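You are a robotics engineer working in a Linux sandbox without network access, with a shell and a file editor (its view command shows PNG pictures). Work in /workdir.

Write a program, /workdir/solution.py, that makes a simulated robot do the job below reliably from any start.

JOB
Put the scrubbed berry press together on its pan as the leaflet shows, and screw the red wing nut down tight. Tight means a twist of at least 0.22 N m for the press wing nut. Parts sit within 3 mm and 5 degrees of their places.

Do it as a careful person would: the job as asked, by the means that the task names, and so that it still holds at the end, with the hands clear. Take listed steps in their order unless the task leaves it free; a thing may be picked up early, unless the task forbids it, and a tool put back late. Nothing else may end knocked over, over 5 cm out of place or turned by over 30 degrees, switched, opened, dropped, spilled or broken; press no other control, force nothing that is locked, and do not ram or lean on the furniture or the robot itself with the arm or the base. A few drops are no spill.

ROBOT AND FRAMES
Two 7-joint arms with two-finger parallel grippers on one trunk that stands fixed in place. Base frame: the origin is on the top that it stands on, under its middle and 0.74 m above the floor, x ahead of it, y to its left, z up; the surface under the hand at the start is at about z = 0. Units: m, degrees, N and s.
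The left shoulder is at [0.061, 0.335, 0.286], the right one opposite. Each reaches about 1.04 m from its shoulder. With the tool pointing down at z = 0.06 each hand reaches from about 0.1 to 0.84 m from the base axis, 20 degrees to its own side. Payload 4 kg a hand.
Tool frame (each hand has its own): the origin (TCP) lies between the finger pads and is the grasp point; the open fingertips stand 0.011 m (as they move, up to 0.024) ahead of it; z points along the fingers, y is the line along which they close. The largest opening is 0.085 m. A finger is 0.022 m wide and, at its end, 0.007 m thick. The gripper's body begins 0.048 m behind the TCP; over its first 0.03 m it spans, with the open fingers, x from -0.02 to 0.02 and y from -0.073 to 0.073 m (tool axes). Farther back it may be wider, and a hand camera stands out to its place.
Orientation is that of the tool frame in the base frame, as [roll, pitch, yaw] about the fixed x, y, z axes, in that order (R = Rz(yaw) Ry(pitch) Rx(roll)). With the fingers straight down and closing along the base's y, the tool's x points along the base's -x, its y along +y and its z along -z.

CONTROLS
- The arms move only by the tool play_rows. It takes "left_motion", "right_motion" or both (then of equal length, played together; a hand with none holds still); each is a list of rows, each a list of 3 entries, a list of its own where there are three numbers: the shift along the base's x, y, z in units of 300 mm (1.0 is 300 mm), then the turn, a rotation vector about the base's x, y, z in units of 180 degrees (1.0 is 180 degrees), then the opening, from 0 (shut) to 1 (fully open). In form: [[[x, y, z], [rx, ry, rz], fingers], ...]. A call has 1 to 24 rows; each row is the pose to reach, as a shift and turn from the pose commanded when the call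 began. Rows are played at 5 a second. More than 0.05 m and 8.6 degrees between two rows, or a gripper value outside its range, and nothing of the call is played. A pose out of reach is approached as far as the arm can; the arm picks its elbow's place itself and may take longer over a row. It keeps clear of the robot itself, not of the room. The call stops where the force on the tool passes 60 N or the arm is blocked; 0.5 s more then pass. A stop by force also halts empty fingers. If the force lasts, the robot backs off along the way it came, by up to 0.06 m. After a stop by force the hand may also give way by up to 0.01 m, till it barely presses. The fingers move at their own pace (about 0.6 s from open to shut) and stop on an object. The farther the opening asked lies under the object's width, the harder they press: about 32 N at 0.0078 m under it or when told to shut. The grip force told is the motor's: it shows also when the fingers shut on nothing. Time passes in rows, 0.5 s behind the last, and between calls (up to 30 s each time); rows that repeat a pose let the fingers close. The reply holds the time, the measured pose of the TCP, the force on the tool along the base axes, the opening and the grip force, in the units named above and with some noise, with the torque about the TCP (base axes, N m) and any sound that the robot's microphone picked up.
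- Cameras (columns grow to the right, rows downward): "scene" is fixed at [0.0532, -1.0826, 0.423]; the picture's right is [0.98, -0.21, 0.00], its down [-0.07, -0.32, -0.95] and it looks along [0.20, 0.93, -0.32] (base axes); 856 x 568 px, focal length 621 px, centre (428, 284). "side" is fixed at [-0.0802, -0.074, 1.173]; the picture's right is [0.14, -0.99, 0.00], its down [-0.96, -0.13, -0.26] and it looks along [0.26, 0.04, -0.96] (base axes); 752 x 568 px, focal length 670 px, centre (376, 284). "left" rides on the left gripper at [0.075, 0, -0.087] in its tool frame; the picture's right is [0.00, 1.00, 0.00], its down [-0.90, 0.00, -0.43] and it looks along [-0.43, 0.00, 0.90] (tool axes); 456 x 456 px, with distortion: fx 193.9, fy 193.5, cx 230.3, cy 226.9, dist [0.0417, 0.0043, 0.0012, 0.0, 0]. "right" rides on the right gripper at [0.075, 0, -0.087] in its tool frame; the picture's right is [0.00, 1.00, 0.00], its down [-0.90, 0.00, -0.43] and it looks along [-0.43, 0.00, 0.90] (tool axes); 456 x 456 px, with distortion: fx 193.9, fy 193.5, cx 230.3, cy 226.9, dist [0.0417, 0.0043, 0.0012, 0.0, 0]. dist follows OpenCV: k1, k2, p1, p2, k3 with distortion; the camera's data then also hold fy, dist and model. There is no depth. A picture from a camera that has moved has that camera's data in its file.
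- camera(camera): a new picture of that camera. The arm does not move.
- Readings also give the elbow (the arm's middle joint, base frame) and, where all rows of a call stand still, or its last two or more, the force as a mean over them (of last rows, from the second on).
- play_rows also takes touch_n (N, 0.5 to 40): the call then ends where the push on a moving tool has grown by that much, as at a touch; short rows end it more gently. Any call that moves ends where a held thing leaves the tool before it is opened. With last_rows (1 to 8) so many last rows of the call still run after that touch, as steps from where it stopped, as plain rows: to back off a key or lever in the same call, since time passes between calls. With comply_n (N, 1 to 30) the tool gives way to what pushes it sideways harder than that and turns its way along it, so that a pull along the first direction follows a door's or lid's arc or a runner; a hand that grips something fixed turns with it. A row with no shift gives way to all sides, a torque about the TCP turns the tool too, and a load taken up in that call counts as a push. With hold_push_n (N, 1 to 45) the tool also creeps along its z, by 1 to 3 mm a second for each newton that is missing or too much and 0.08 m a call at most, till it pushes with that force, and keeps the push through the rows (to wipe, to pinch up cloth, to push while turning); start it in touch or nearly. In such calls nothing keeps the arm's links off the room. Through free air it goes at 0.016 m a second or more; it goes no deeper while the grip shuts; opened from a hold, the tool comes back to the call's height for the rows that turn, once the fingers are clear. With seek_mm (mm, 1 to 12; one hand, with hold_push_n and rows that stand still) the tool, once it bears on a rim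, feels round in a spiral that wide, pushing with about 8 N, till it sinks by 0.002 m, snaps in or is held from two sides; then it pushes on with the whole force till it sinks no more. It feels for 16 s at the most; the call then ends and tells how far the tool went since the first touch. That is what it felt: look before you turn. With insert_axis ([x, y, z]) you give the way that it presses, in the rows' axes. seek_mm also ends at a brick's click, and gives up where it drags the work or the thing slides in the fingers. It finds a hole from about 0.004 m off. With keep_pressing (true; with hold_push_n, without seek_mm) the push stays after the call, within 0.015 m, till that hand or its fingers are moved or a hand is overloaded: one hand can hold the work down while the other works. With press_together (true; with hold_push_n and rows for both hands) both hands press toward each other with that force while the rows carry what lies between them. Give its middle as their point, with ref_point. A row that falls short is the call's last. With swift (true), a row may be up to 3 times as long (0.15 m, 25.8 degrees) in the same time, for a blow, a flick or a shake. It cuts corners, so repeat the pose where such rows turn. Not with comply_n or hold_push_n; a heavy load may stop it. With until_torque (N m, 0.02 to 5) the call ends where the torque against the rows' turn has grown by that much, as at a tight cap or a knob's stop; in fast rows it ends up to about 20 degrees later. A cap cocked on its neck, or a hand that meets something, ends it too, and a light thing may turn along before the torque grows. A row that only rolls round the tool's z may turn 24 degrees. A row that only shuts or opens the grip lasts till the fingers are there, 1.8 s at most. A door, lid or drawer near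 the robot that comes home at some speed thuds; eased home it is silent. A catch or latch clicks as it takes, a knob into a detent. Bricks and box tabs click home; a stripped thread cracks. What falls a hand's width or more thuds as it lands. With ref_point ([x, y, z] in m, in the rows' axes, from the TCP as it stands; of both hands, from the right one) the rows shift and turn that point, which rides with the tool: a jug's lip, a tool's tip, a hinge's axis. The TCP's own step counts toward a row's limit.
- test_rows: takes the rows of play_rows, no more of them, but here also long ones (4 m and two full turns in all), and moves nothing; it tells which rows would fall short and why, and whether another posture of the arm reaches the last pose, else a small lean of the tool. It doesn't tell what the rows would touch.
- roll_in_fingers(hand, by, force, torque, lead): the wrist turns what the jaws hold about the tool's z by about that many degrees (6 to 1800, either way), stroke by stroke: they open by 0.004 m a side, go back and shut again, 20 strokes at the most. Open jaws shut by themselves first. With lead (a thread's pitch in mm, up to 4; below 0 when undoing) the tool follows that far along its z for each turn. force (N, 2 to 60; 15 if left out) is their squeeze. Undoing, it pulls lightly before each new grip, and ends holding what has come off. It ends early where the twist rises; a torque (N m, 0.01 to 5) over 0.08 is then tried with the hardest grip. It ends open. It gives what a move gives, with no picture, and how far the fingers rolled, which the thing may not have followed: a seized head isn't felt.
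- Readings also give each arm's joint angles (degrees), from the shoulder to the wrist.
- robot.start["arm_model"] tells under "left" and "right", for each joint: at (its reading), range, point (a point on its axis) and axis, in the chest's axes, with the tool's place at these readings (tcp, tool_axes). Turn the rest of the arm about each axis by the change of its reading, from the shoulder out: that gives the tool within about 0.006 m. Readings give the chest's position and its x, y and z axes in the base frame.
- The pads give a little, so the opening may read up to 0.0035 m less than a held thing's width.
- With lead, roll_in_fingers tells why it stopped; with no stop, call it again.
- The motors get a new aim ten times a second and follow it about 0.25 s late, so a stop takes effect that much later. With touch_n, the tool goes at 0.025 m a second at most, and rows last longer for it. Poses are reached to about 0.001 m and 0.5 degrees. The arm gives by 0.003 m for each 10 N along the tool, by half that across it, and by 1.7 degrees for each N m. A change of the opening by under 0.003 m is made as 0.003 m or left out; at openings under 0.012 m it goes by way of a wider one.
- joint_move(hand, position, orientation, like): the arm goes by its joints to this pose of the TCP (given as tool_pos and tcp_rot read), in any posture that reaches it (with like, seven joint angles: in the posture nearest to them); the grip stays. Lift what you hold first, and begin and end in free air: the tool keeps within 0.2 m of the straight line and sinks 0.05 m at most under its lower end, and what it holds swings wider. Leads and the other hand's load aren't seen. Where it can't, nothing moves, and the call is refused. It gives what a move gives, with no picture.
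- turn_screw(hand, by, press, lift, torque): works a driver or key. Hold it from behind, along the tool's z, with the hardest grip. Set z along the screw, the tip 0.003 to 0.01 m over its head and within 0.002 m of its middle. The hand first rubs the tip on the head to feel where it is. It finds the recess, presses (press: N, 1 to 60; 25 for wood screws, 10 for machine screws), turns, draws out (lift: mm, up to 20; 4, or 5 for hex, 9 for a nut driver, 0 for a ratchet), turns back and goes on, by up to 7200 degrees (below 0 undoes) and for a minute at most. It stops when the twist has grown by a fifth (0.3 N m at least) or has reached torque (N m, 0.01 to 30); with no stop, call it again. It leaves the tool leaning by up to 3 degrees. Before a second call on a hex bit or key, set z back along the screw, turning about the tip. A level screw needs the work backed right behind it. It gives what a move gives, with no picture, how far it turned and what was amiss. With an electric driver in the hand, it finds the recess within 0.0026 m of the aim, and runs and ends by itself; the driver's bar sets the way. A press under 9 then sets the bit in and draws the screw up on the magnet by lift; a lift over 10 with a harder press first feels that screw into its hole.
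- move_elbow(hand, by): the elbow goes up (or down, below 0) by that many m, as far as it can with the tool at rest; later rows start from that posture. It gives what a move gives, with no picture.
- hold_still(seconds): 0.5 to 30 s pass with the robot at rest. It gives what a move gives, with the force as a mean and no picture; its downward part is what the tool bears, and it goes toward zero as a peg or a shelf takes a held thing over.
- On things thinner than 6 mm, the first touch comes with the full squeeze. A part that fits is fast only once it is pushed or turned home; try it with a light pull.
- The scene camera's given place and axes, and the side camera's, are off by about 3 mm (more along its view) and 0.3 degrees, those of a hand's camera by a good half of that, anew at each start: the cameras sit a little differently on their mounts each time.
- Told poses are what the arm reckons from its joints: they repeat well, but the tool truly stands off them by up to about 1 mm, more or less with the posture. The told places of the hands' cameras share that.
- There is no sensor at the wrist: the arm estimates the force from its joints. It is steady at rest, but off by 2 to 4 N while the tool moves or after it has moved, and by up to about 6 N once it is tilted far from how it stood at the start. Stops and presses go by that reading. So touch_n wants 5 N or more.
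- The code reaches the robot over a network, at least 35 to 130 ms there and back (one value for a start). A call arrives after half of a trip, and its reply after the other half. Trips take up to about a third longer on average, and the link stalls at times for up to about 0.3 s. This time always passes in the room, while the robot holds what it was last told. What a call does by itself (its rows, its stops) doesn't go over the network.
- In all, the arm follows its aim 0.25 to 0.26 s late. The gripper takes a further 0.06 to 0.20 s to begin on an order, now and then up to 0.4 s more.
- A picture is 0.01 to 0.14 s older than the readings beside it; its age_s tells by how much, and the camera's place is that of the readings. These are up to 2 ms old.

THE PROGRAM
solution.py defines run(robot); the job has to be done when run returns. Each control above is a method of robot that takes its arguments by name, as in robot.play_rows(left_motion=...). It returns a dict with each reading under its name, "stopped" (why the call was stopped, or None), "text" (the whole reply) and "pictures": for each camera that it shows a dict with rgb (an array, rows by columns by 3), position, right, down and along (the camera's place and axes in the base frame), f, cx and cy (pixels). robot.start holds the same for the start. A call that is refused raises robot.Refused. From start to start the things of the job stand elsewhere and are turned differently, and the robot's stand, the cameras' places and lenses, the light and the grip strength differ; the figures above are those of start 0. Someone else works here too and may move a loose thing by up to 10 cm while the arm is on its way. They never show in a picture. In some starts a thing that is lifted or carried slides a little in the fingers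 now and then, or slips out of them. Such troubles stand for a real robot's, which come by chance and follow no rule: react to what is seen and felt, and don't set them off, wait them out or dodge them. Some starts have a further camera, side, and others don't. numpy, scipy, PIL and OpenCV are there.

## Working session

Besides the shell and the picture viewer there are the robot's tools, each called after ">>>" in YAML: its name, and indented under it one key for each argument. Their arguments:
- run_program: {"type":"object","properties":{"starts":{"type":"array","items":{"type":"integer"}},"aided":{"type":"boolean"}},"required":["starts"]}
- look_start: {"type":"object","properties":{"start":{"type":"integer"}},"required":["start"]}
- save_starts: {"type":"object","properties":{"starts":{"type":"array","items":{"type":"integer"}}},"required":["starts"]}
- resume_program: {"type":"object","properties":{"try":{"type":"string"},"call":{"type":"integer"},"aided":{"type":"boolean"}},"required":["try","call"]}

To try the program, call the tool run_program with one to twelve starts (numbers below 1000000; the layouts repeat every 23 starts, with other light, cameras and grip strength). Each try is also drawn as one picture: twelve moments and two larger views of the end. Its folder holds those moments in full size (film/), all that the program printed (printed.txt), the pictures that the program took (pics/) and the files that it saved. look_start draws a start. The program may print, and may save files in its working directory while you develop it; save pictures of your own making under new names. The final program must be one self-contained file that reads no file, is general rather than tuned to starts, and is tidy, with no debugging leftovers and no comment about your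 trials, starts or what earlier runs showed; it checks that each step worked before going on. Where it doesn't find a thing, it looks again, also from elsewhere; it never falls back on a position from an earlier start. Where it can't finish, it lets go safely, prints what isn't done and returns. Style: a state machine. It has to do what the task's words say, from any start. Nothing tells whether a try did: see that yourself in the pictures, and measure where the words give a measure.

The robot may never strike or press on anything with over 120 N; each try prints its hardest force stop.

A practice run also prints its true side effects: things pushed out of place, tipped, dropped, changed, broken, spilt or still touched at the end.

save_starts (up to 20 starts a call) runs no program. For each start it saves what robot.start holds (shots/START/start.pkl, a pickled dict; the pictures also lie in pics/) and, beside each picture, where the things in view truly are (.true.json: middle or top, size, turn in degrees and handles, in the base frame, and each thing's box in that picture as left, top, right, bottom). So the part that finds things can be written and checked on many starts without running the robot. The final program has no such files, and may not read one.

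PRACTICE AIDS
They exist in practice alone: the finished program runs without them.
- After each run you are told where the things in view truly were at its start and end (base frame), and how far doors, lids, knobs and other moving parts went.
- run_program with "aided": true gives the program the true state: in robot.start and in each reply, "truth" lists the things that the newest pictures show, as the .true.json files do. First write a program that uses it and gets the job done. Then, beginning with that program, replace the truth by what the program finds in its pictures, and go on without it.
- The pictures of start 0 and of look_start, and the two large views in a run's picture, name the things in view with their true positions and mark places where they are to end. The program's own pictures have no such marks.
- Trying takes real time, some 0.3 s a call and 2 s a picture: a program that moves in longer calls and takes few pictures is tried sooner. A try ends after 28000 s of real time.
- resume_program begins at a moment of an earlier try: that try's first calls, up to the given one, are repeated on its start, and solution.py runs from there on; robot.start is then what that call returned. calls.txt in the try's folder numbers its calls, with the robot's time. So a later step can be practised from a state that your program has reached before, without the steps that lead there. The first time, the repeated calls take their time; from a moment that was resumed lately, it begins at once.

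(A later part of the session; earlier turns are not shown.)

```bash
cd /workdir; cat src/f_find.py src/g_arm.py
```

```text
# ---------------------------------------------------------------- finding things

def grid(centre, half, spacing, z=0.0):
    """Points of a level square or oblong about centre."""
    steps = [np.arange(-count, count + 1) * spacing for count in np.round(np.broadcast_to(half, 2) / spacing)]
    return np.stack(np.meshgrid(centre[0] + steps[0], centre[1] + steps[1], [z], indexing="ij"), axis=-1)[:, :, 0]


def placement(body, offsets, line_maps, others=(), samples=100):
    """The body shifted by that of the offsets which best fits the line maps (one for each view), and its score."""
    total, count = np.zeros(len(offsets)), np.full(len(offsets), 0.3 * samples)
    for view, lines in line_maps.items():
        edges = body.visible_edges(view, others, masked=False)
        edges = edges[::len(edges) // samples + 1]
        points = apply(body.pose, edges[:, :3])
        x, y = view.outline(points, edges[:, 3:] @ body.pose[:3, :3].T)[1].T
        pixels = view.project(points + offsets[:, None])
        found, clear = lookup(lines, pixels), lookup(view.clear, pixels)
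        total += ((found[..., 0] * (x * x - y * y) + found[..., 1] * 2 * x * y) * clear).sum(axis=1)
        count += clear.sum(axis=1)
    scores = total / count
    return scores.max(), Body(body.shape, shift(*offsets[scores.argmax()]) @ body.pose)


def best_placement(shape, poses, half, spacing, views, others=(), axes=np.eye(3)):
    """The body that fits the pictures best, of those at the poses or up to half off them along the first two axes."""
    offsets = grid((0, 0), half, spacing).reshape(-1, 3) @ axes.T
    line_maps = {view: blurred(view.lines, max(1.0, 0.5 * spacing * view.focal[0] / length(view.eye - poses[0][:3, 3])))
                 for view in views}
    return max((placement(Body(shape, pose), offsets, line_maps, others) for pose in poses), key=first)[1]


def relocated(body, views, others, turning=3.0, within=0.003):
    """The body where the views show it, if that is within a short way of its pose. It may turn about the upright."""
    body = best_placement(body.shape, [body.pose], within, 0.001, views, others)
    return refined(body, views, (0.002, 0.002, 0, 0, 0, turning), others, reaches=(3, 2))


def leaned(stave, slot, views, others):
    """The pose of the stave in its slot. It is taken to lean as before, unless the views clearly show otherwise."""
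    poses = sorted((slot @ STAVE.turns[:, None] @ LEANS).reshape(-1, 4, 4), key=lambda pose: np.abs(pose - stave.pose).sum())
    before = support(Body(stave.shape, poses[0]), views, others)[0]
    if before > 0.5:
        return poses[0]
    score, pose = max(((support(Body(stave.shape, pose), views, others)[0], pose) for pose in poses[1:3]), key=first)
    return pose if score > max(before + 0.15, 0.4) else poses[0]


def nearest_views(point, views, count=6):
    return sorted((view for view in views if view.sees(point)), key=lambda view: length(view.eye - point))[:count]


def learn_cast(view):
    """Takes the colour of the bare table, which fills most of the view, as neutral."""
    points = grid((0.28, view.eye[1]), (0.26, 0.4), 0.01).reshape(-1, 3)
    view.lens.cast = view.lens.cast + np.median(view.hues(points[view.sees(points)]), axis=0)


def find_pan(views):
    """The pan with its outlet on any of the ring's flats, or None."""
    points = grid((0.35, 0.0), (0.4, 0.7), 0.005, 0.06)
    votes = sum(view.sees(points) * np.where(view.hues(points)[..., 0] < -0.12, 1.0, -1.0) for view in views)
    disc = length(grid((0, 0), 0.14, 0.005))
    kernel = np.select([disc < 0.11, (disc > 0.125) & (disc < 0.14)], [1.0, -1.0])
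    match = cv2.filter2D(np.sign(votes), -1, kernel, borderType=cv2.BORDER_CONSTANT)
    x, y, _ = points[np.unravel_index(match.argmax(), match.shape)]
    pan = best_placement(PAN, [shift(x, y) @ turn("z", angle) for angle in range(160, 205, 5)], 0.033, 0.003, views)
    pan = refined(pan, views, (0.005, 0.005, 0, 0, 0, 4))
    score, count = support(pan, views)
    return pan if score > 0.3 and count > 150 else None


def sighted_pan(pan, view, others=()):
    """The pan where this one view shows it, which shares the errors of the hand that took the view."""
    pan = best_placement(PAN, [pan.pose], 0.007, 0.001, [view], others)
    return refined(pan, [view], (0.002, 0.002, 0.002, 0, 0, 0.5), others, reaches=(2.5, 2, 2))


def calibrate(lens, pan, views):
    """Learns where the camera truly sits from views of the pan from several sides; gives the pan."""
    slopes = np.vstack([np.hstack([np.eye(3, 2), -view.tool[:3, :3]]) for view in views])
    offsets = np.concatenate([sighted_pan(pan, view).middle - pan.middle for view in views])
    found = np.linalg.solve(slopes.T @ slopes + np.diag([0, 0, 0.02, 0.02, 0.02]), slopes.T @ offsets)
    pan, lens.mount = Body(PAN, shift(*found[:2]) @ pan.pose), shift(*found[2:]) @ lens.mount
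    for reaches in ((3, 2, 2), (1.5, 1.5)):
        def moved(values, start=pan.pose):
            return nudged(start, [values[0], values[1], 0, 0, 0, values[2]])

        def place(values, view):
            return view.camera @ inverse(nudged(np.eye(4), values[3:])) @ inverse(view.camera) @ moved(values)

        found = fit_edges([(view, pan.visible_edges(view)) for view in views], place,
                          (0.002, 0.002, 3, 0.002, 0.002, 0.002, 0.05, 0.05, 0.1), reaches)
        pan, lens.mount = Body(PAN, moved(found)), lens.mount @ nudged(np.eye(4), found[3:])
    return pan


def turn_to_outlet(pan, views):
    """The turn that makes the pan's x axis point to the hole in its floor, or None. Stains have less contrast."""
    patch = grid((OUTLET, 0), 0.008, 0.002, FLOOR).reshape(-1, 3)
    turns = [turn("z", angle) for angle in POCKET_ANGLES]
    greys = np.array([[lookup(view.image, view.project(apply(pan.pose @ turned, patch))).mean(axis=1) for view in views]
                      for turned in turns])
    contrasts = np.median(greys.std(axis=2) / (greys.mean(axis=2) + 1), axis=1)
    return turns[contrasts.argmax()] if contrasts.max() > 1.5 * np.sort(contrasts)[-2] else None


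def find_leaflet(views, pan):
    """The leaflet on its stand behind the pan, or None."""
    centre = pan.pose[:3, 3] + [0.22, 0, 0]
    views = nearest_views(centre, views, 8)
    poses = [shift(*centre) @ turn("z", angle) for angle in range(-15, 16, 3)]
    leaflet = best_placement(LEAFLET, poses, (0.12, 0.36), 0.01, views)
    leaflet = refined(leaflet, views, (0.01, 0.01, 0, 0, 0, 3), reaches=(6, 4, 3))
    return leaflet if support(leaflet, views)[0] > 0.5 else None


def tinted(kind, view, points):
    return length(view.hues(points) - kind.hue) < 0.06 + 0.2 * length(np.array(kind.hue))


def likeness(kind, views, cells, others):
    """In what share of the views each cell looks like the kind. Metal is as grey as the bench, but not blank."""
    votes, count = np.zeros(cells.shape[:2]), np.full(cells.shape[:2], 0.3)
    for view in views:
        pixels = view.project(cells)
        weight = lookup(view.free_of(others), pixels) * np.clip(unit(view.eye - cells)[..., 2] * 2 - 0.8, 0, 1)
        alike = tinted(kind, view, cells)
        if kind.hue == METAL:
            alike = alike * lookup(view.glints if kind is STRAINER else view.busy, pixels)
        votes += weight * alike
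        count += weight
    return votes / count


def patches(kind, views, centre, half, others):
    """Places on the bench about centre that look like the kind, each after its merit; the likeliest first."""
    shape, spacing = kind.shape, 0.004
    cells = grid(centre, half, spacing, 0.034 if kind is STRAINER else min(shape.middle[2], 0.02))
    radius = length(shape.points[:, :2]).max()
    inside = length(grid((0, 0), 1.5 * radius + 0.008, spacing)) < radius
    kernel = inside / inside.sum() - 0.5 * ~inside / (~inside).sum()
    match = cv2.filter2D(likeness(kind, views, cells, others), -1, kernel, borderType=cv2.BORDER_CONSTANT)
    while match.max() > 0.03:
        cell = cells[np.unravel_index(match.argmax(), match.shape)]
        yield match.max(), cell
        match[length(cells - cell) < 1.3 * radius + 0.01] = 0


def turned_to_lugs(hoop, views, others):
    """The pose of the hoop that has its lugs on the right two of its eight flats."""
    lugs = Shape(*hoop.shape.solids, edges=[edge for lug in LUGS for edge in lug.rims if edge[:, 2].max() > 0.022])
    return max((hoop.pose @ turn("z", angle) for angle in range(0, HOOP.period, 45)),
               key=lambda pose: support(Body(lugs, pose), views, others)[0])


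def candidates(kind, views, centre, half, others, count):
    """Up to count bodies of the kind that stand on the bench about centre; the likeliest first."""
    found = []
    for merit, cell in itertools.islice(patches(kind, views, centre, half, others), count + 2):
        near = nearest_views(cell, views)
        poses = [shift(*cell[:2]) @ turn("z", angle) for angle in range(0, kind.period or 1, 9)]
        body = best_placement(kind.shape, poses, 0.012 + length(kind.shape.points[:, :2]).max() / 5, 0.003, near, others)
        body = refined(body, near, (0.004, 0.004, 0, 0, 0, 5 * bool(kind.period)), others)
        if kind is HOOP:
            body.pose = turned_to_lugs(body, near, others)
        found.append((support(body, near, others)[0] + 0.3 * merit, body))
    return [body for score, body in sorted(found, key=first, reverse=True) if score > kind.sure + 0.15][:count]


def unexplained_lines(view, others):
    """The view's line map without the edges of the known bodies."""
    mask = np.ones(view.clear.shape, np.float32)
    for body in others:
        for pixel in view.project(apply(body.pose, body.visible_edges(view, others)[:, :3])).round().astype(int):
            cv2.circle(mask, pixel.tolist(), 2, 0, -1)
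    return blurred(view.lines * mask[..., None], 1.5)


def laid_down(kind, body):
    """The body laid exactly on the bench if it lies about so, else None."""
    for lying in kind.lying:
        laid = Body(body.shape, shift(*body.middle[:2]) @ turn("z", heading(body.pose[:2, 2])) @ lying)
        if np.abs(laid.distance(body.points)).max() < 0.0035:
            return laid
    return None


def toppled(kind, views, foot, others):
    """Bodies of the kind that lie or lean near where its foot came down, each with its foot toward that point."""
    shape, spacing = kind.shape, 0.005
    cells = np.stack([grid(foot, 0.15, spacing, z) for z in np.arange(spacing, 0.17, spacing)], axis=2)
    tints = np.array([tinted(kind, view, cells) for view in views])
    alike = (tints & [view.sees(cells) for view in views]).sum(axis=0)
    unlike = (~tints & [lookup(view.free_of(others), view.project(cells)) > 0.99 for view in views]).sum(axis=0)
    room = (alike >= 2) & (unlike <= (alike > 2)) & (np.min([body.distance(cells, 0.01) for body in others], 0) > 0)
    middles, padded = np.argwhere(room[..., :24]), np.pad(room, 10)
    line_maps = {view: unexplained_lines(view, others) for view in views}
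    core, found = np.array([(x, 0, z) for x in (-0.01, 0.01) for z in (-0.038, 0, 0.038)]), []
    for tilt, roll in itertools.product((2, *range(10, 91, 10)), np.arange(0, 180, 22.5)):
        for yaw in np.arange(0, 360 if tilt < 90 else 180, 10 / np.sin(np.radians(tilt))):
            attitude = turn("z", yaw) @ turn("y", tilt) @ turn("z", roll)
            steps = np.round(apply(attitude, core) / spacing).astype(int) + 10
            places = cells[tuple(middles[padded[tuple((middles[:, None] + steps).T)].all(axis=0)].T)]
            if len(places):
                centre = places.mean(axis=0)
                body = Body(shape, shift(*centre) @ attitude @ shift(*-shape.middle))
                found.append(placement(body, places - centre, line_maps, samples=30))
    for _, body in sorted(found, key=first, reverse=True)[:12]:
        body = refined(body, views, (0.004,) * 3 + (10,) * 3, others, reaches=(4, 3, 3, 2))
        if length(apply(body.pose, 2 * shape.middle) - foot * [1, 1, 0]) < length(body.pose[:3, 3] - foot * [1, 1, 0]):
            body.pose = body.pose @ shift(*2 * shape.middle) @ turn("x", 180)
        body = laid_down(kind, body) or body
        if body.points[:, 2].min() > -0.005 and min(other.distance(body.points).min() for other in others) > -0.009:
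            yield body


def likeliest(kind, bodies, views, others, favoured=()):
    """That of the bodies which the views bear out best, or None if they bear out none. The favoured need less."""
    scores = [(score * count / (count + 20) + 0.1 * (body in favoured), body)
              for body in (*bodies, *favoured) for score, count in [support(body, views, others)]]
    score, body = max(scores, key=first, default=(0, None))
    return body if score > (0.52 if kind is STAVE else kind.sure) else None


def swung(body, view, pivot):
    """The held body as the view shows it: it may have swung about the pivot, where the pads hold it."""
    axes = view.tool[:3, :3]
    poses = [nudged(shift(*pivot), np.append(np.zeros(3), angle * axes[:, 1])) @ shift(*-pivot) @ body.pose
             for angle in range(-20, 21, 2)]
    found = best_placement(body.shape, poses, 0.003, 0.0015, [view], axes=axes[:, [0, 2, 1]])
    bodies = [refined(start, [view], (0.001, 0, 0.001, 0, 1.5, 0), reaches=(3, 2), axes=axes) for start in (body, found)]
    return bodies[int(support(bodies[1], [view])[0] > support(bodies[0], [view])[0] + 0.08)]


def slid(body, view):
    """The held body as the view shows it: it may have slid down between the pads."""
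    edges = body.visible_edges(view)
    points = apply(body.pose, edges[:, :3])
    pixels, normals = view.outline(points, edges[:, 3:] @ body.pose[:3, :3].T)
    telling = np.minimum(((view.project(points - 0.001 * UP) - pixels) * normals).sum(axis=1) ** 2, 0.25)
    drops = np.arange(-0.001, 0.025, 0.0005)
    pixels = view.project(points - drops[:, None, None] * UP)
    weights = telling * lookup(view.clear, pixels)
    scores = (view.agreement(pixels, normals) * weights).sum(axis=1) / (weights.sum(axis=1) + 0.3)
    best = (scores - 0.12 * np.minimum(np.abs(drops) / 0.003, 1)).argmax()
    return Body(body.shape, shift(z=-drops[best]) @ body.pose)


# ---------------------------------------------------------------- driving the arms

TOUCH = 7.0


class Setback(Exception):
    """A step that did not work as planned."""


class Readings:
    """The robot, and the newest of each of its readings."""

    def __init__(self, robot):
        self.robot, self.values = robot, dict(robot.start)

    def call(self, control, **arguments):
        try:
            reply = getattr(self.robot, control)(**arguments)
        except self.robot.Refused as refusal:
            raise Setback(f"{control} was refused: {refusal}") from None
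        self.values.update(reply)
        return reply


class Arm:
    ROWS_PER_CALL = 24

    def __init__(self, readings, hand):
        self.readings, self.hand = readings, hand
        self.side = 1 if hand == "left" else -1
        self.kinematics = Kinematics(readings.robot.start, hand)
        self.aim, self.grip = self.pose, min(self.opening, FULL_OPENING)
        picture = readings.robot.start["pictures"].get(hand) or self._picture()
        self.lens = Lens(inverse(self.pose) @ camera_pose(picture))
        self.first_view = View(picture, self.lens, self.pose, self.grip)
        foot = self.kinematics.points[0, :2]
        self.base = Body(Shape(Tube(0, 0.047, 0, 0.2, foot), Tube(0, 0.058, 0.2, 0.33, foot)), np.eye(4))

    def _reading(self, name):
        return np.array(self.readings.values[f"{self.hand}_{name}"], float)

    @property
    def pose(self):
        pose = shift(*self._reading("tool_pos"))
        pose[:3, :3] = Rotation.from_euler("xyz", self._reading("tcp_rot"), degrees=True).as_matrix()
        return pose

    @property
    def height(self):
        return self._reading("tool_pos")[2]

    @property
    def posture(self):
        return np.radians(self._reading("joint angles"))

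    @property
    def wrist_turn(self):
        """How far the last joint is turned counterclockwise, as seen from above."""
        return np.degrees(self.posture[6]) * np.sign(self.kinematics.chain(self.posture[None])[2][0, 6, 2])

    @property
    def opening(self):
        return float(self._reading("gripper_width"))

    @property
    def force(self):
        return self._reading("wrist_force")

    @property
    def torque(self):
        return self._reading("ft_torque")

    def body(self):
        """The whole arm, as it stands now, as an obstacle."""
        (tool,), (points,), _ = self.kinematics.chain(self.posture[None])
        palm = apply(tool, (0, 0, -0.11))
        return Body(Shape(Rod(points[1], points[3], 0.065), Rod(points[3], points[5], 0.06), Rod(points[5], palm, 0.06),
                          Ball(palm, 0.11), Ball(apply(tool, (0, 0, -0.03)), 0.08)), np.eye(4))

    def _picture(self):
        return self.readings.call("camera", camera=self.hand)["pictures"][self.hand]

    def look(self):
        return View(self._picture(), self.lens, self.pose, min(self.opening, FULL_OPENING))

    def _rows(self, poses):
        changes = difference(np.array(poses), self.aim) / [0.3, 0.3, 0.3, 180, 180, 180]
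        return [[change[:3].tolist(), change[3:].tolist(), self.grip / FULL_OPENING] for change in changes]

    def _calls(self, goals, stride, sweep, pause):
        """The poses on the way through the goals, in lots that one call can play."""
        poses, start = [], self.aim
        for goal in goals:
            change = difference(goal, start)
            count = int(np.ceil(max(length(change[:3]) / stride, length(change[3:]) / sweep, 1e-6)))
            poses += [nudged(start, change * step / count) for step in range(1, count + 1)]
            start = goal
        poses += poses[-1:] * pause
        size = min(self.ROWS_PER_CALL, int(170 / sweep))
        return [poses[begin:begin + size] for begin in range(0, len(poses), size)]

    def move(self, *goals, stride=0.04, sweep=7.0, pause=0, **options):
        """Moves along straight lines through the goals; tells why it stopped early, else None."""
        for poses in self._calls(goals, stride, sweep, pause):
            reply = self.readings.call("play_rows", **{f"{self.hand}_motion": self._rows(poses)}, **options)
            short = next((f"{name}: {text}" for name, text in reply.items() if "out of reach" in name), None)
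            if reply["stopped"] or short:
                self.aim = self.pose
                return reply["stopped"] or short
            self.aim = poses[-1]
        return None

    def go(self, *goals, **options):
        """A move through free air, which has to arrive."""
        why = self.move(*goals, **options)
        if why:
            raise Setback(why)
        if length(difference(self.aim, self.pose)[:3]) > 0.002:
            self.aim = self.pose

    def feel(self, *goals, stride=0.005):
        """A slow move that ends at a touch; tells whether there was one."""
        why = self.move(*goals, stride=stride, touch_n=TOUCH)
        if why and "as much as was asked" not in why:
            raise Setback(why)
        return bool(why)

    def settle(self, goal, point):
        """Comes down onto the goal, as judged at a point of the tool frame.

        Friction makes the joints stop short in a way that repeats, so each correction also comes from above.
        """
        for _ in range(3):
            self.aim, above = self.pose, shift(z=0.006) @ goal
            self.go(above, above, goal, stride=0.012, pause=1)
            if length(apply(goal, point) - apply(self.pose, point)) < 0.0005:
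                break

    def rise_to(self, height, stride=0.015):
        if self.height < height:
            self.aim = self.pose
            self.go(shift(z=height - self.height) @ self.aim, stride=stride)

    def sink_to(self, height, stride=0.005):
        """Feels its way straight down. A touch is tried once more, as the force estimate may have been wrong."""
        for _ in range(4):
            before = self.height
            if before < height + 0.001 or not self.feel(shift(z=height - before) @ self.aim, stride=stride):
                return
            if before - self.height < 0.002:
                return
            stride = min(stride, 0.002)

    def twist(self, axis, degrees, sweep, **options):
        """Rolls the tool about the z axis of the pose axis; tells whether the torque stopped it."""
        self.aim = self.pose
        goals = [axis @ turn("z", angle) @ inverse(axis) @ self.aim for angle in np.linspace(0, degrees, 4)[1:]]
        why = self.move(*goals, sweep=sweep, **options)
        self.aim = self.pose
        if why and "the torque grew" not in why:
            raise Setback(why)
        return bool(why)

    def set_opening(self, opening, pause=2):
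        self.grip = float(np.clip(opening, 0, FULL_OPENING))
        self.move(self.aim, pause=pause)

    def swing(self, posture):
        """Goes to the posture on a straight line of the joints, in pieces short enough to be taken directly."""
        start = self.posture
        pieces = int(np.ceil((np.abs(posture - start) / np.radians([50, 40, 50, 50, 80, 60, 150])).max() + 1e-9))
        for like in np.linspace(start, posture, pieces + 1)[1:]:
            goal = self.kinematics.pose(like)
            try:
                why = self.readings.call(
                    "joint_move", hand=self.hand, position=goal[:3, 3].tolist(), like=np.degrees(like).tolist(),
                    orientation=Rotation.from_matrix(goal[:3, :3]).as_euler("xyz", degrees=True).tolist())["stopped"]
            except Setback:
                why = self.move(*self.kinematics.chain(np.linspace(self.posture, like, 7)[1:])[0])
            arrived = not why and length(difference(goal, self.pose)[:3]) < 0.003
            self.aim = goal if arrived else self.pose
            if why or np.abs(self.posture - like).max() > np.radians(25):
                raise Setback(why or "the arm took another posture")
```

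```bash
cd /workdir; cat src/h_world.py; sed -n 1,260p src/j_job.py
```

```text
# ---------------------------------------------------------------- planning

HOVER = 0.31
STEEPEST_TILT = 77
RISES = np.array([0, 0.005, 0.008, 0.012, 0.025, 0.04, 0.06, 0.085, 0.115, 0.15, 0.2, 1.0])
# The courses of ways: at each corner the rise, and how far the tool has drawn back toward the wrist.
STRAIGHT = np.array([(0.0, 0.0)])
SLANTED = np.array([(0.006, 0.0), (0.04, 0.04), (0.25, 0.09)])
FLAT = np.array([(0.002, 0.0), (0.012, 0.06), (0.25, 0.1)])


def tightness(room):
    """From 0 with ample room to 1 with none left; infinite where room lacks."""
    return np.where(room > 0, np.exp(-np.abs(room)), np.inf)


def travel_cost(posture, postures):
    return 0.06 * np.abs(postures - posture) @ [1, 1, 1, 1, 1, 1, 0.5]


@dataclass(eq=False)
class Way:
    """A path between a tool pose and the free air above it, where the arm has the posture top.

    A skew way begins along the faces of the pads, however they lean.
    """
    end: np.ndarray
    course: np.ndarray = field(default_factory=lambda: STRAIGHT)
    skew: bool = False
    cost: float = 0.0
    top: np.ndarray = None

    def at(self, rise):
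        rise, closing = min(rise, HOVER - self.end[2, 3]), self.end[:3, 1]
        back = unit(np.cross(closing, UP))
        back *= -np.sign(back @ (self.end[:3, 2] + 0.1 * self.end[:3, 0]))
        aside = -self.skew * closing[2] * closing * [1, 1, 0] / max(1 - closing[2] ** 2, 0.1)
        return shift(*(rise * UP + np.interp(rise, *self.course.T) * back + min(rise, 0.04) * aside)) @ self.end

    def between(self, start, stop):
        """The poses to go through from one rise to another."""
        corners = [rise for rise in {*self.course[:2, 0], 0.04} if min(start, stop) < rise < max(start, stop)]
        return [self.at(rise) for rise in sorted(corners, reverse=stop < start) + [stop]]


class World:
    """What stands on the bench, as far as it is known. The bench and its pan stand in a corner of the room.

    The last piece of furniture is the leaflet: until that is found, all the room that it could take up.
    """

    CORNER = np.array([0.46, 0.615])
    BERTH = 0.012

    def __init__(self, arms, pan):
        self.pan = pan
        unknown = Body(Shape(Block((0.25, 0.9, 0.27), shift(0.34, 0.1, 0.135))), shift(*pan.pose[:3, 3]))
        self.furniture = [Body(TRUNK, np.eye(4)), *[arm.base for arm in arms], unknown]
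        self.resting = {arm: arm.body() for arm in arms}
        self.things = []

    def occluders(self, *but):
        return [body for body in (self.pan, *self.furniture, *self.things) if body not in but]

    def gaps(self, spheres, arm, ignore=()):
        """How much room each set of spheres has. What is no part of the job gets a wider berth."""
        centres, radii = spheres[..., :3], spheres[..., 3]
        nearest = (self.pan.pose[:2, 3] + self.CORNER - centres[..., :2]).min(axis=-1) - self.BERTH
        wide = self.furniture + [body for other, body in self.resting.items() if other is not arm]
        for body in (*wide, self.pan, *self.things):
            if body not in ignore:
                distance = body.distance(centres, radii + 0.06) - (self.BERTH if body in wide else 0.0005)
                nearest = np.minimum(nearest, distance)
        over_bench = (centres[..., 2] - 1.3 * radii).min(axis=-1) + 0.002
        return np.minimum((nearest - radii).min(axis=-1), np.where(over_bench > 0, np.inf, over_bench))

    def hand_room(self, arm, tools, carried, ignore=()):
        """The room about what rides with the tool, 1 being a fair amount."""
        spheres = np.broadcast_to(carried, tools.shape[:-2] + carried.shape).copy()
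        spheres[..., :3] = carried[:, :3] @ np.swapaxes(tools[..., :3, :3], -1, -2) + tools[..., None, :3, 3]
        return self.gaps(spheres, arm, ignore) / 0.008

    def link_room(self, arm, postures):
        """The room about the arm's links, 1 being a fair amount."""
        hand, links = arm.kinematics.spheres(postures, hand_spheres(FULL_OPENING)[::3])
        own = length(hand[:, :, None, :3] - links[:, None, :4, :3]) - hand[:, :, None, 3] - links[:, None, :4, 3]
        return np.minimum(self.gaps(links, arm, [arm.base]), own.min(axis=(1, 2))) / 0.025

    def posture_risk(self, arm, postures):
        straight_wrist = np.exp(-np.abs(postures[:, 5]) / 0.25)
        return (tightness(self.link_room(arm, postures)) + tightness((arm.kinematics.leeway(postures) - 3) / 10)
                + straight_wrist)

    def best_posture(self, arm, goals, carried):
        """The safest near posture that holds one of the goals, or None."""
        postures, which = arm.kinematics.solutions(goals)
        if not len(postures):
            return None
        costs = (tightness(self.hand_room(arm, goals, carried))[which] + self.posture_risk(arm, postures)
                 + travel_cost(arm.posture, postures))
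        return postures[costs.argmin()] if np.isfinite(costs.min()) else None

    def best_way(self, arm, ways, loads, start):
        """The best of the ways for an arm that comes from the posture start, or None.

        Each load is a set of spheres that ride with the tool from some height up, and the bodies that it may touch.
        """
        ways = [way for way in ways if angle_between(way.end[:3, 2], -UP) < STEEPEST_TILT]
        if not ways:
            return None
        paths = np.array([[way.at(rise) for rise in RISES] for way in ways])
        rooms = [np.where(paths[..., 2, 3] < lowest, np.inf, self.hand_room(arm, paths, spheres, ignore))
                 for spheres, lowest, ignore in loads]
        costs = tightness(np.min(rooms, axis=(0, 2))) + [0.3 * way.course.any() for way in ways]
        free = np.flatnonzero(np.isfinite(costs))
        if not len(free):
            return None
        postures, which = arm.kinematics.solutions(paths[free, 0])
        if not len(postures):
            return None
        which, risks = free[which], self.posture_risk(arm, postures)
        for goals in paths[which][:, [5, 7, 9, 10, 11]].swapaxes(0, 1):
            before, postures = postures, arm.kinematics.follow(postures, goals, 3)
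            smooth = arm.kinematics.reaches(postures, goals) & (np.abs(postures - before).max(axis=1) < 0.7)
            risks = np.maximum(risks, np.where(smooth, self.posture_risk(arm, postures), np.inf))
        costs = costs[which] + risks + travel_cost(start, postures)
        best = costs.argmin()
        return replace(ways[which[best]], cost=costs[best], top=postures[best]) if np.isfinite(costs[best]) else None

    def route(self, arm, goal, carried):
        """Postures to swing through, the goal last. Near its ends the route may be as tight as they are."""
        kinematics, ends = arm.kinematics, np.array([arm.posture, goal])

        def rooms(postures):
            tools = kinematics.chain(postures)[0]
            return np.minimum(self.hand_room(arm, tools, carried), self.link_room(arm, postures)), tools[:, 2, 3]

        end_rooms, end_heights = rooms(ends)
        usual = np.clip(end_rooms.min() - 0.1, 0.2, 0.9)

        def toward(a, b):
            """The posture b if the line from a to it is clear, else a point short of the first obstacle."""
            postures = np.linspace(a, b, int(np.abs(b - a).max() / 0.07) + 3)
            room, heights = rooms(postures)
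            near_ends = (end_rooms - 0.3 + np.abs(postures[:, None] - ends).max(axis=2)).min(axis=1)
            blocked = (room < np.minimum(usual, near_ends)) | (heights < end_heights.min() - 0.03)
            return postures[int(0.7 * blocked.argmax())] if blocked.any() else b

        def shortened(path):
            farthest = next((i for i in range(len(path) - 1, 1, -1) if toward(path[0], path[i]) is path[i]), 1)
            return [path[farthest]] + (shortened(path[farthest:]) if farthest < len(path) - 1 else [])

        if toward(ends[0], goal) is goal:
            return [goal]
        random = np.random.default_rng(0)
        trees = [[[ends[0]]], [[goal]]]
        for attempt in range(1000):
            near, far = trees[attempt % 2], trees[1 - attempt % 2]
            spread = np.radians([30, 20, 30, 20, 30, 25, 40]) * min(0.4 + attempt / 150, 2.5)
            via = np.clip(ends[0] + random.random(7) * (goal - ends[0]) + spread * random.normal(size=7),
                          kinematics.low + 0.1, kinematics.high - 0.1)
            branch = min(near, key=lambda path: length(path[-1] - via))
            via = toward(branch[-1], via)
            if length(via - branch[-1]) > 0.1:
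                near.append(branch + [via])
                other = min(far, key=lambda path: length(path[-1] - via))
                if toward(via, other[-1]) is other[-1]:
                    path = branch + [via] + other[::-1]
                    return shortened(path[::-1] if attempt % 2 else path)
        raise Setback("no way leads there")


# ---------------------------------------------------------------- the job

OPEN_HAND = hand_spheres(FULL_OPENING)
PARKED = np.radians([0, -30, 0, 55, 0, 55])
APPROACH_PLAY = 0.02
RELEASE_PLAY = 0.008
SEATED_WITHIN = 0.0035
PROBES = 0.001 * np.array([(0, 0, 0), (2, 0, 0), (-2, 0, 0), (0, 1.5, 0), (0, -1.5, 0), (4, 0, 0), (-4, 0, 0)])
SNUG_TORQUE = 0.2
TIGHT_TORQUE = 0.45
MOST_STROKES = 45
SETBACKS_PER_SEAT = 14
LOOK_HEIGHT = 0.135


@dataclass(eq=False)
class Part(Body):
    kind: Kind = None
    seat: Seat = None

    @property
    def leaning(self):
        return not self.upright and not laid_down(self.kind, self)

    def spheres(self, frame):
        """The part as spheres in a frame that has this pose in the part's own."""
        points = self.shape.points[::len(self.shape.points) // 90 + 1]
        return np.pad(apply(inverse(frame), points), ((0, 0), (0, 1)), constant_values=0.001)


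@dataclass(eq=False)
class Task:
    """One trip of a part to a seat. While the part is carried, hold is the tool's pose in the part's frame.

    foot is where the part's origin is thought to be, and searched lists where it was looked for in vain.
    For the nut, strokes counts the turns of the wrist, and torque is what the last of them ran up against.
    """
    part: Part
    seat: Seat
    arm: Arm
    grip: Grip
    way: Way
    foot: np.ndarray
    hold: np.ndarray = None
    searched: list = field(default_factory=list)
    setbacks: int = 0
    strokes: int = 0
    torque: float = 0.0

    @property
    def rise(self):
        """How far the hand is above the end of its way."""
        return self.arm.height - self.way.end[2, 3]

    @property
    def gripped(self):
        return abs(self.arm.opening - self.grip.width) < min(0.004, self.grip.width / 2)


class Job:
    """The state machine. Each state is a method that returns the next state, or raises a Setback."""

    def __init__(self, robot):
        self.readings = Readings(robot)
        self.arms = [Arm(self.readings, hand) for hand in ("left", "right")]
        self.views = [arm.first_view for arm in self.arms]
        self.world = self.rack = self.task = self.active = None
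        self.parts, self.pans, self.mishaps = [], {}, Counter()
        self.setbacks = 0

    def run(self):
        for view in self.views:
            learn_cast(view)
        state = self.locate_pan
        while state != self.finish and self.setbacks < SETBACKS_PER_SEAT:
            try:
                state = state()
            except Setback as setback:
                print(f"Setback in {state.__name__}: {setback}")
                self.setbacks += 1
                if self.task:
                    state = self.recover
        self.finish()

    @property
    def open_seats(self):
        return [seat for seat in SEATS if not any(part.seat is seat for part in self.parts)]

    # ------------------------------------------------------------ getting about

    def travel(self, arm, posture, carried=OPEN_HAND):
        if self.active not in (None, arm):
            self.park(self.active)
        self.active = arm
        for via in self.world.route(arm, posture, carried):
            arm.swing(via)

    def park(self, arm):
        self.travel(arm, np.append(PARKED, np.clip(arm.posture[6], -2, 2)))
        self.world.resting[arm], self.active = arm.body(), None

    def retreat(self):
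        """Takes the hand up into free air: along its way if it is on that, else straight up."""
        arm, way, rise = self.active or self.task.arm, self.task.way, self.task.rise
        offset = arm.pose[:3, 3] - way.at(rise)[:3, 3]
        if length(offset) < 0.02:
            arm.aim = arm.pose
            arm.go(*[shift(*(offset + pose[:3, 3] - arm.pose[:3, 3])) @ arm.pose for pose in way.between(rise, 1)],
                   stride=0.015)
        arm.rise_to(HOVER - 0.001)

    def look_from(self, arms, eye, azimuths=range(0, 360, 30), tilts=(10, 25)):
        """A view from the point eye by the first of the arms that gets there, in a list; else an empty list."""
        for arm in arms:
            goals = np.array([aimed(azimuth, tilt) for azimuth in azimuths for tilt in tilts])
            goals[:, :3, 3] = eye - goals[:, :3, :3] @ arm.lens.mount[:3, 3]
            posture = self.world.best_posture(arm, goals, OPEN_HAND)
            if posture is not None:
                self.travel(arm, posture)
                if arm.opening < FULL_OPENING - 0.01:
                    arm.set_opening(FULL_OPENING)
                return [arm.look()]
        return []

    def look_over_side(self, arm):
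        """Views of the arm's half of the bench, from other places after each setback."""
        centre = self.world.pan.pose[:3, 3] + apply(turn("z", 140 * self.setbacks), (0.04 * bool(self.setbacks), 0, 0))
        return [view for x, y in ((-0.15, 0.2), (0.1, 0.2), (0.13, 0.42), (-0.07, 0.45))
                for view in self.look_from([arm], centre + [x, arm.side * y, 0.42])]

    # ------------------------------------------------------------ planning

    def way_to_seat(self, arm, seat, grip, hold, start):
        turns = STRAINER.turns if seat.any_turn else seat.kind.turns
        ways = [Way(end) for end in self.world.pan.pose @ seat.pose @ turns @ hold]
        return self.world.best_way(arm, ways, [(hand_spheres(grip.width + RELEASE_PLAY), 0, ())], start)

    def way_to_part(self, arm, part, grip, courses):
        """The best way for the open hand to the part, and back with it.

        The part may touch what it touches now, and slide along what it leans on.
        """
        ends = part.pose @ part.kind.turns @ grip.pose
        if part.pose[2, 2] > 0.9 and part.pose[2, 3] > 0.003:
            courses = STRAIGHT, SLANTED + [0.104, 0]
        free = self.world.gaps(part.spheres(inverse(part.pose))[:, None], arm, [part]) > 0.003
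        height = ends[:, 2, 3].max()
        loads = [(hand_spheres(grip.width + APPROACH_PLAY), 0, ()), (OPEN_HAND, max(height + 0.059, LOOK_HEIGHT), ())]
        if not part.upright:
            loads.append((hand_spheres(grip.width), 0, [part]))
        ways = [Way(end, course, skew=True) for end in ends for course in courses]
        if free.any():
            loads.append((part.spheres(grip.pose)[free] - [0, 0, 0, 0.007 * part.leaning], height + 0.007, [part]))
        return self.world.best_way(arm, ways, loads, arm.posture)

    def picks(self, parts, grips, courses):
        """The ways to grip one of the parts, each as (cost, part, arm, grip, way)."""
        found = []
        for part, (rank, grip), arm in itertools.product(parts, enumerate(grips), self.arms):
            way = self.way_to_part(arm, part, grip, courses)
            if way:
                habit = 0.2 * min(rank, 6) + 0.3 * (arm is not self.active) + 0.4 * self.mishaps[part, arm, grip]
                found.append((way.cost + habit, part, arm, grip, way))
        return found

    def free_spots(self, part):
        """Points of the bare bench, the roomiest and nearest first."""
        centre, spots = self.world.pan.pose[:3, 3], []
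        points = grid((0.38, centre[1]), (0.2, 0.44), 0.04).reshape(-1, 3)
        room = np.min([body.distance(points + 0.03 * UP) for body in self.world.occluders(part)], 0) - part.shape.radius
        merits = np.minimum(room, 0.1) - 0.05 * length(points - part.middle) - 0.05 * length(points - centre)
        for best in np.argsort(-merits):
            if room[best] > 0.02 and all(length(points[best] - spot) > 0.1 for spot in spots):
                spots.append(points[best])
        return spots[:4]

    def standing_room(self, part):
        """Seats to stand the part on for a while: for a stave the free slots of the rack."""
        to_pan = inverse(self.world.pan.pose)
        if part.kind is not STAVE:
            return [Seat(part.kind, to_pan @ shift(*spot), 0.0, True, 0.005) for spot in self.free_spots(part)]
        others = self.world.occluders(part, self.rack)
        return [Seat(STAVE, to_pan @ slot, slot[2, 3] + SLOT_DEPTH) for slot in self.rack.pose @ SLOTS
                if min(body.distance(apply(slot, STAVE.shape.points)).min() for body in others) > 0.003]

    def lying_room(self, part):
        """Seats to lay a toppled part on, with its top toward the robot's side."""
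        return [Seat(part.kind, inverse(self.world.pan.pose) @ shift(*spot) @ turn("z", angle) @ lying, lying[2, 3], short=0.01)
                for spot in self.free_spots(part) for angle in (130, 180, 230) for lying in part.kind.lying
                if not part.upright]

    def best_task(self, picks, seats):
        """The best of the picks that also leads to one of the seats that there are for its part, or None."""
        best_cost, best, seats = np.inf, None, cache(seats)
        for cost, part, arm, grip, way in sorted(picks, key=first):
            for seat in seats(part) if cost + 0.4 < best_cost else ():
                onward = self.way_to_seat(arm, seat, grip, grip.pose, way.top)
                if onward and cost + onward.cost < best_cost:
                    best_cost, best = cost + onward.cost, Task(part, seat, arm, grip, way, part.pose[:3, 3])
        return best

    # ------------------------------------------------------------ looking

    def racked(self):
        """For each slot of the rack the stave that stands in it, or None."""
        staves = [part for part in self.parts if part.kind is STAVE and part.pose[2, 2] > 0.98 and part in self.world.things]
        return [next((stave for stave in staves if length(stave.pose[:3, 3] - slot[:3, 3]) < 0.005), None)
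                for slot in self.rack.pose @ SLOTS]

    def sight_rack(self, views):
        """Corrects the rack's place by the views, and with it the staves in it."""
        racked = self.racked()
        rack = Body(rack_shape([stave and inverse(self.rack.pose) @ stave.pose for stave in racked]), self.rack.pose)
        self.rack.pose = relocated(rack, views, self.world.occluders(self.rack, *racked), turning=1).pose
        for stave, slot in zip(racked, self.rack.pose @ SLOTS):
            if stave:
                stave.pose = leaned(stave, slot, views, self.world.occluders(stave))

    def sight(self, part, views):
        """Corrects the part's place by the views; tells whether the last of them shows it there.

        A stave has little outline against the others, so it is placed by the rack that it stands in.
        """
        others = self.world.occluders(part)
        if part in self.racked():
            self.sight_rack(views)
            found = part
        elif part.leaning:
            found = refined(part, views, (0.001,) * 3 + (1,) * 3, others)
        else:
            found = relocated(part, views, others, turning=3 * bool(part.kind.period or not part.upright))
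        seen = support(found, views[-1:], others)[0] > part.kind.sure
        if seen:
            part.pose = found.pose
        return seen

    def pan_in(self, views, *held):
        """The pan as these views show it, which share their errors with all else that is measured in them."""
        return refined(self.pans[self.active], views, (0.0005, 0.0005, 0.0003, 0, 0, 0.1), (*self.world.things, *held), (2.5, 2))

    def measure(self):
        """Takes the held part's place in the hand from a picture; gives the pan as the same picture shows it.

        A part that was picked up toppled may also sit turned between the pads.
        """
        task = self.task
        view = task.arm.look()
        held = slid(Body(task.part.shape, view.tool @ inverse(task.hold)), view)
        if not task.part.upright:
            held = swung(held, view, apply(view.tool, (0, 0, fingertip(task.grip.width) - 0.005)))
        task.hold = inverse(held.pose) @ view.tool
        return self.pan_in([view], held)

    def is_seated(self, part, seat, views):
        """Whether the part has the seat's pose, with a margin for what a picture can't tell."""
        errors = difference(part.pose @ part.kind.turns, self.pan_in(views).pose @ seat.pose)
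        turned = length(errors[:, 3:5] if seat.any_turn or not part.kind.period else errors[:, 3:]).min()
        return length(errors[0, :3]) < 0.0025 and turned < 4
```

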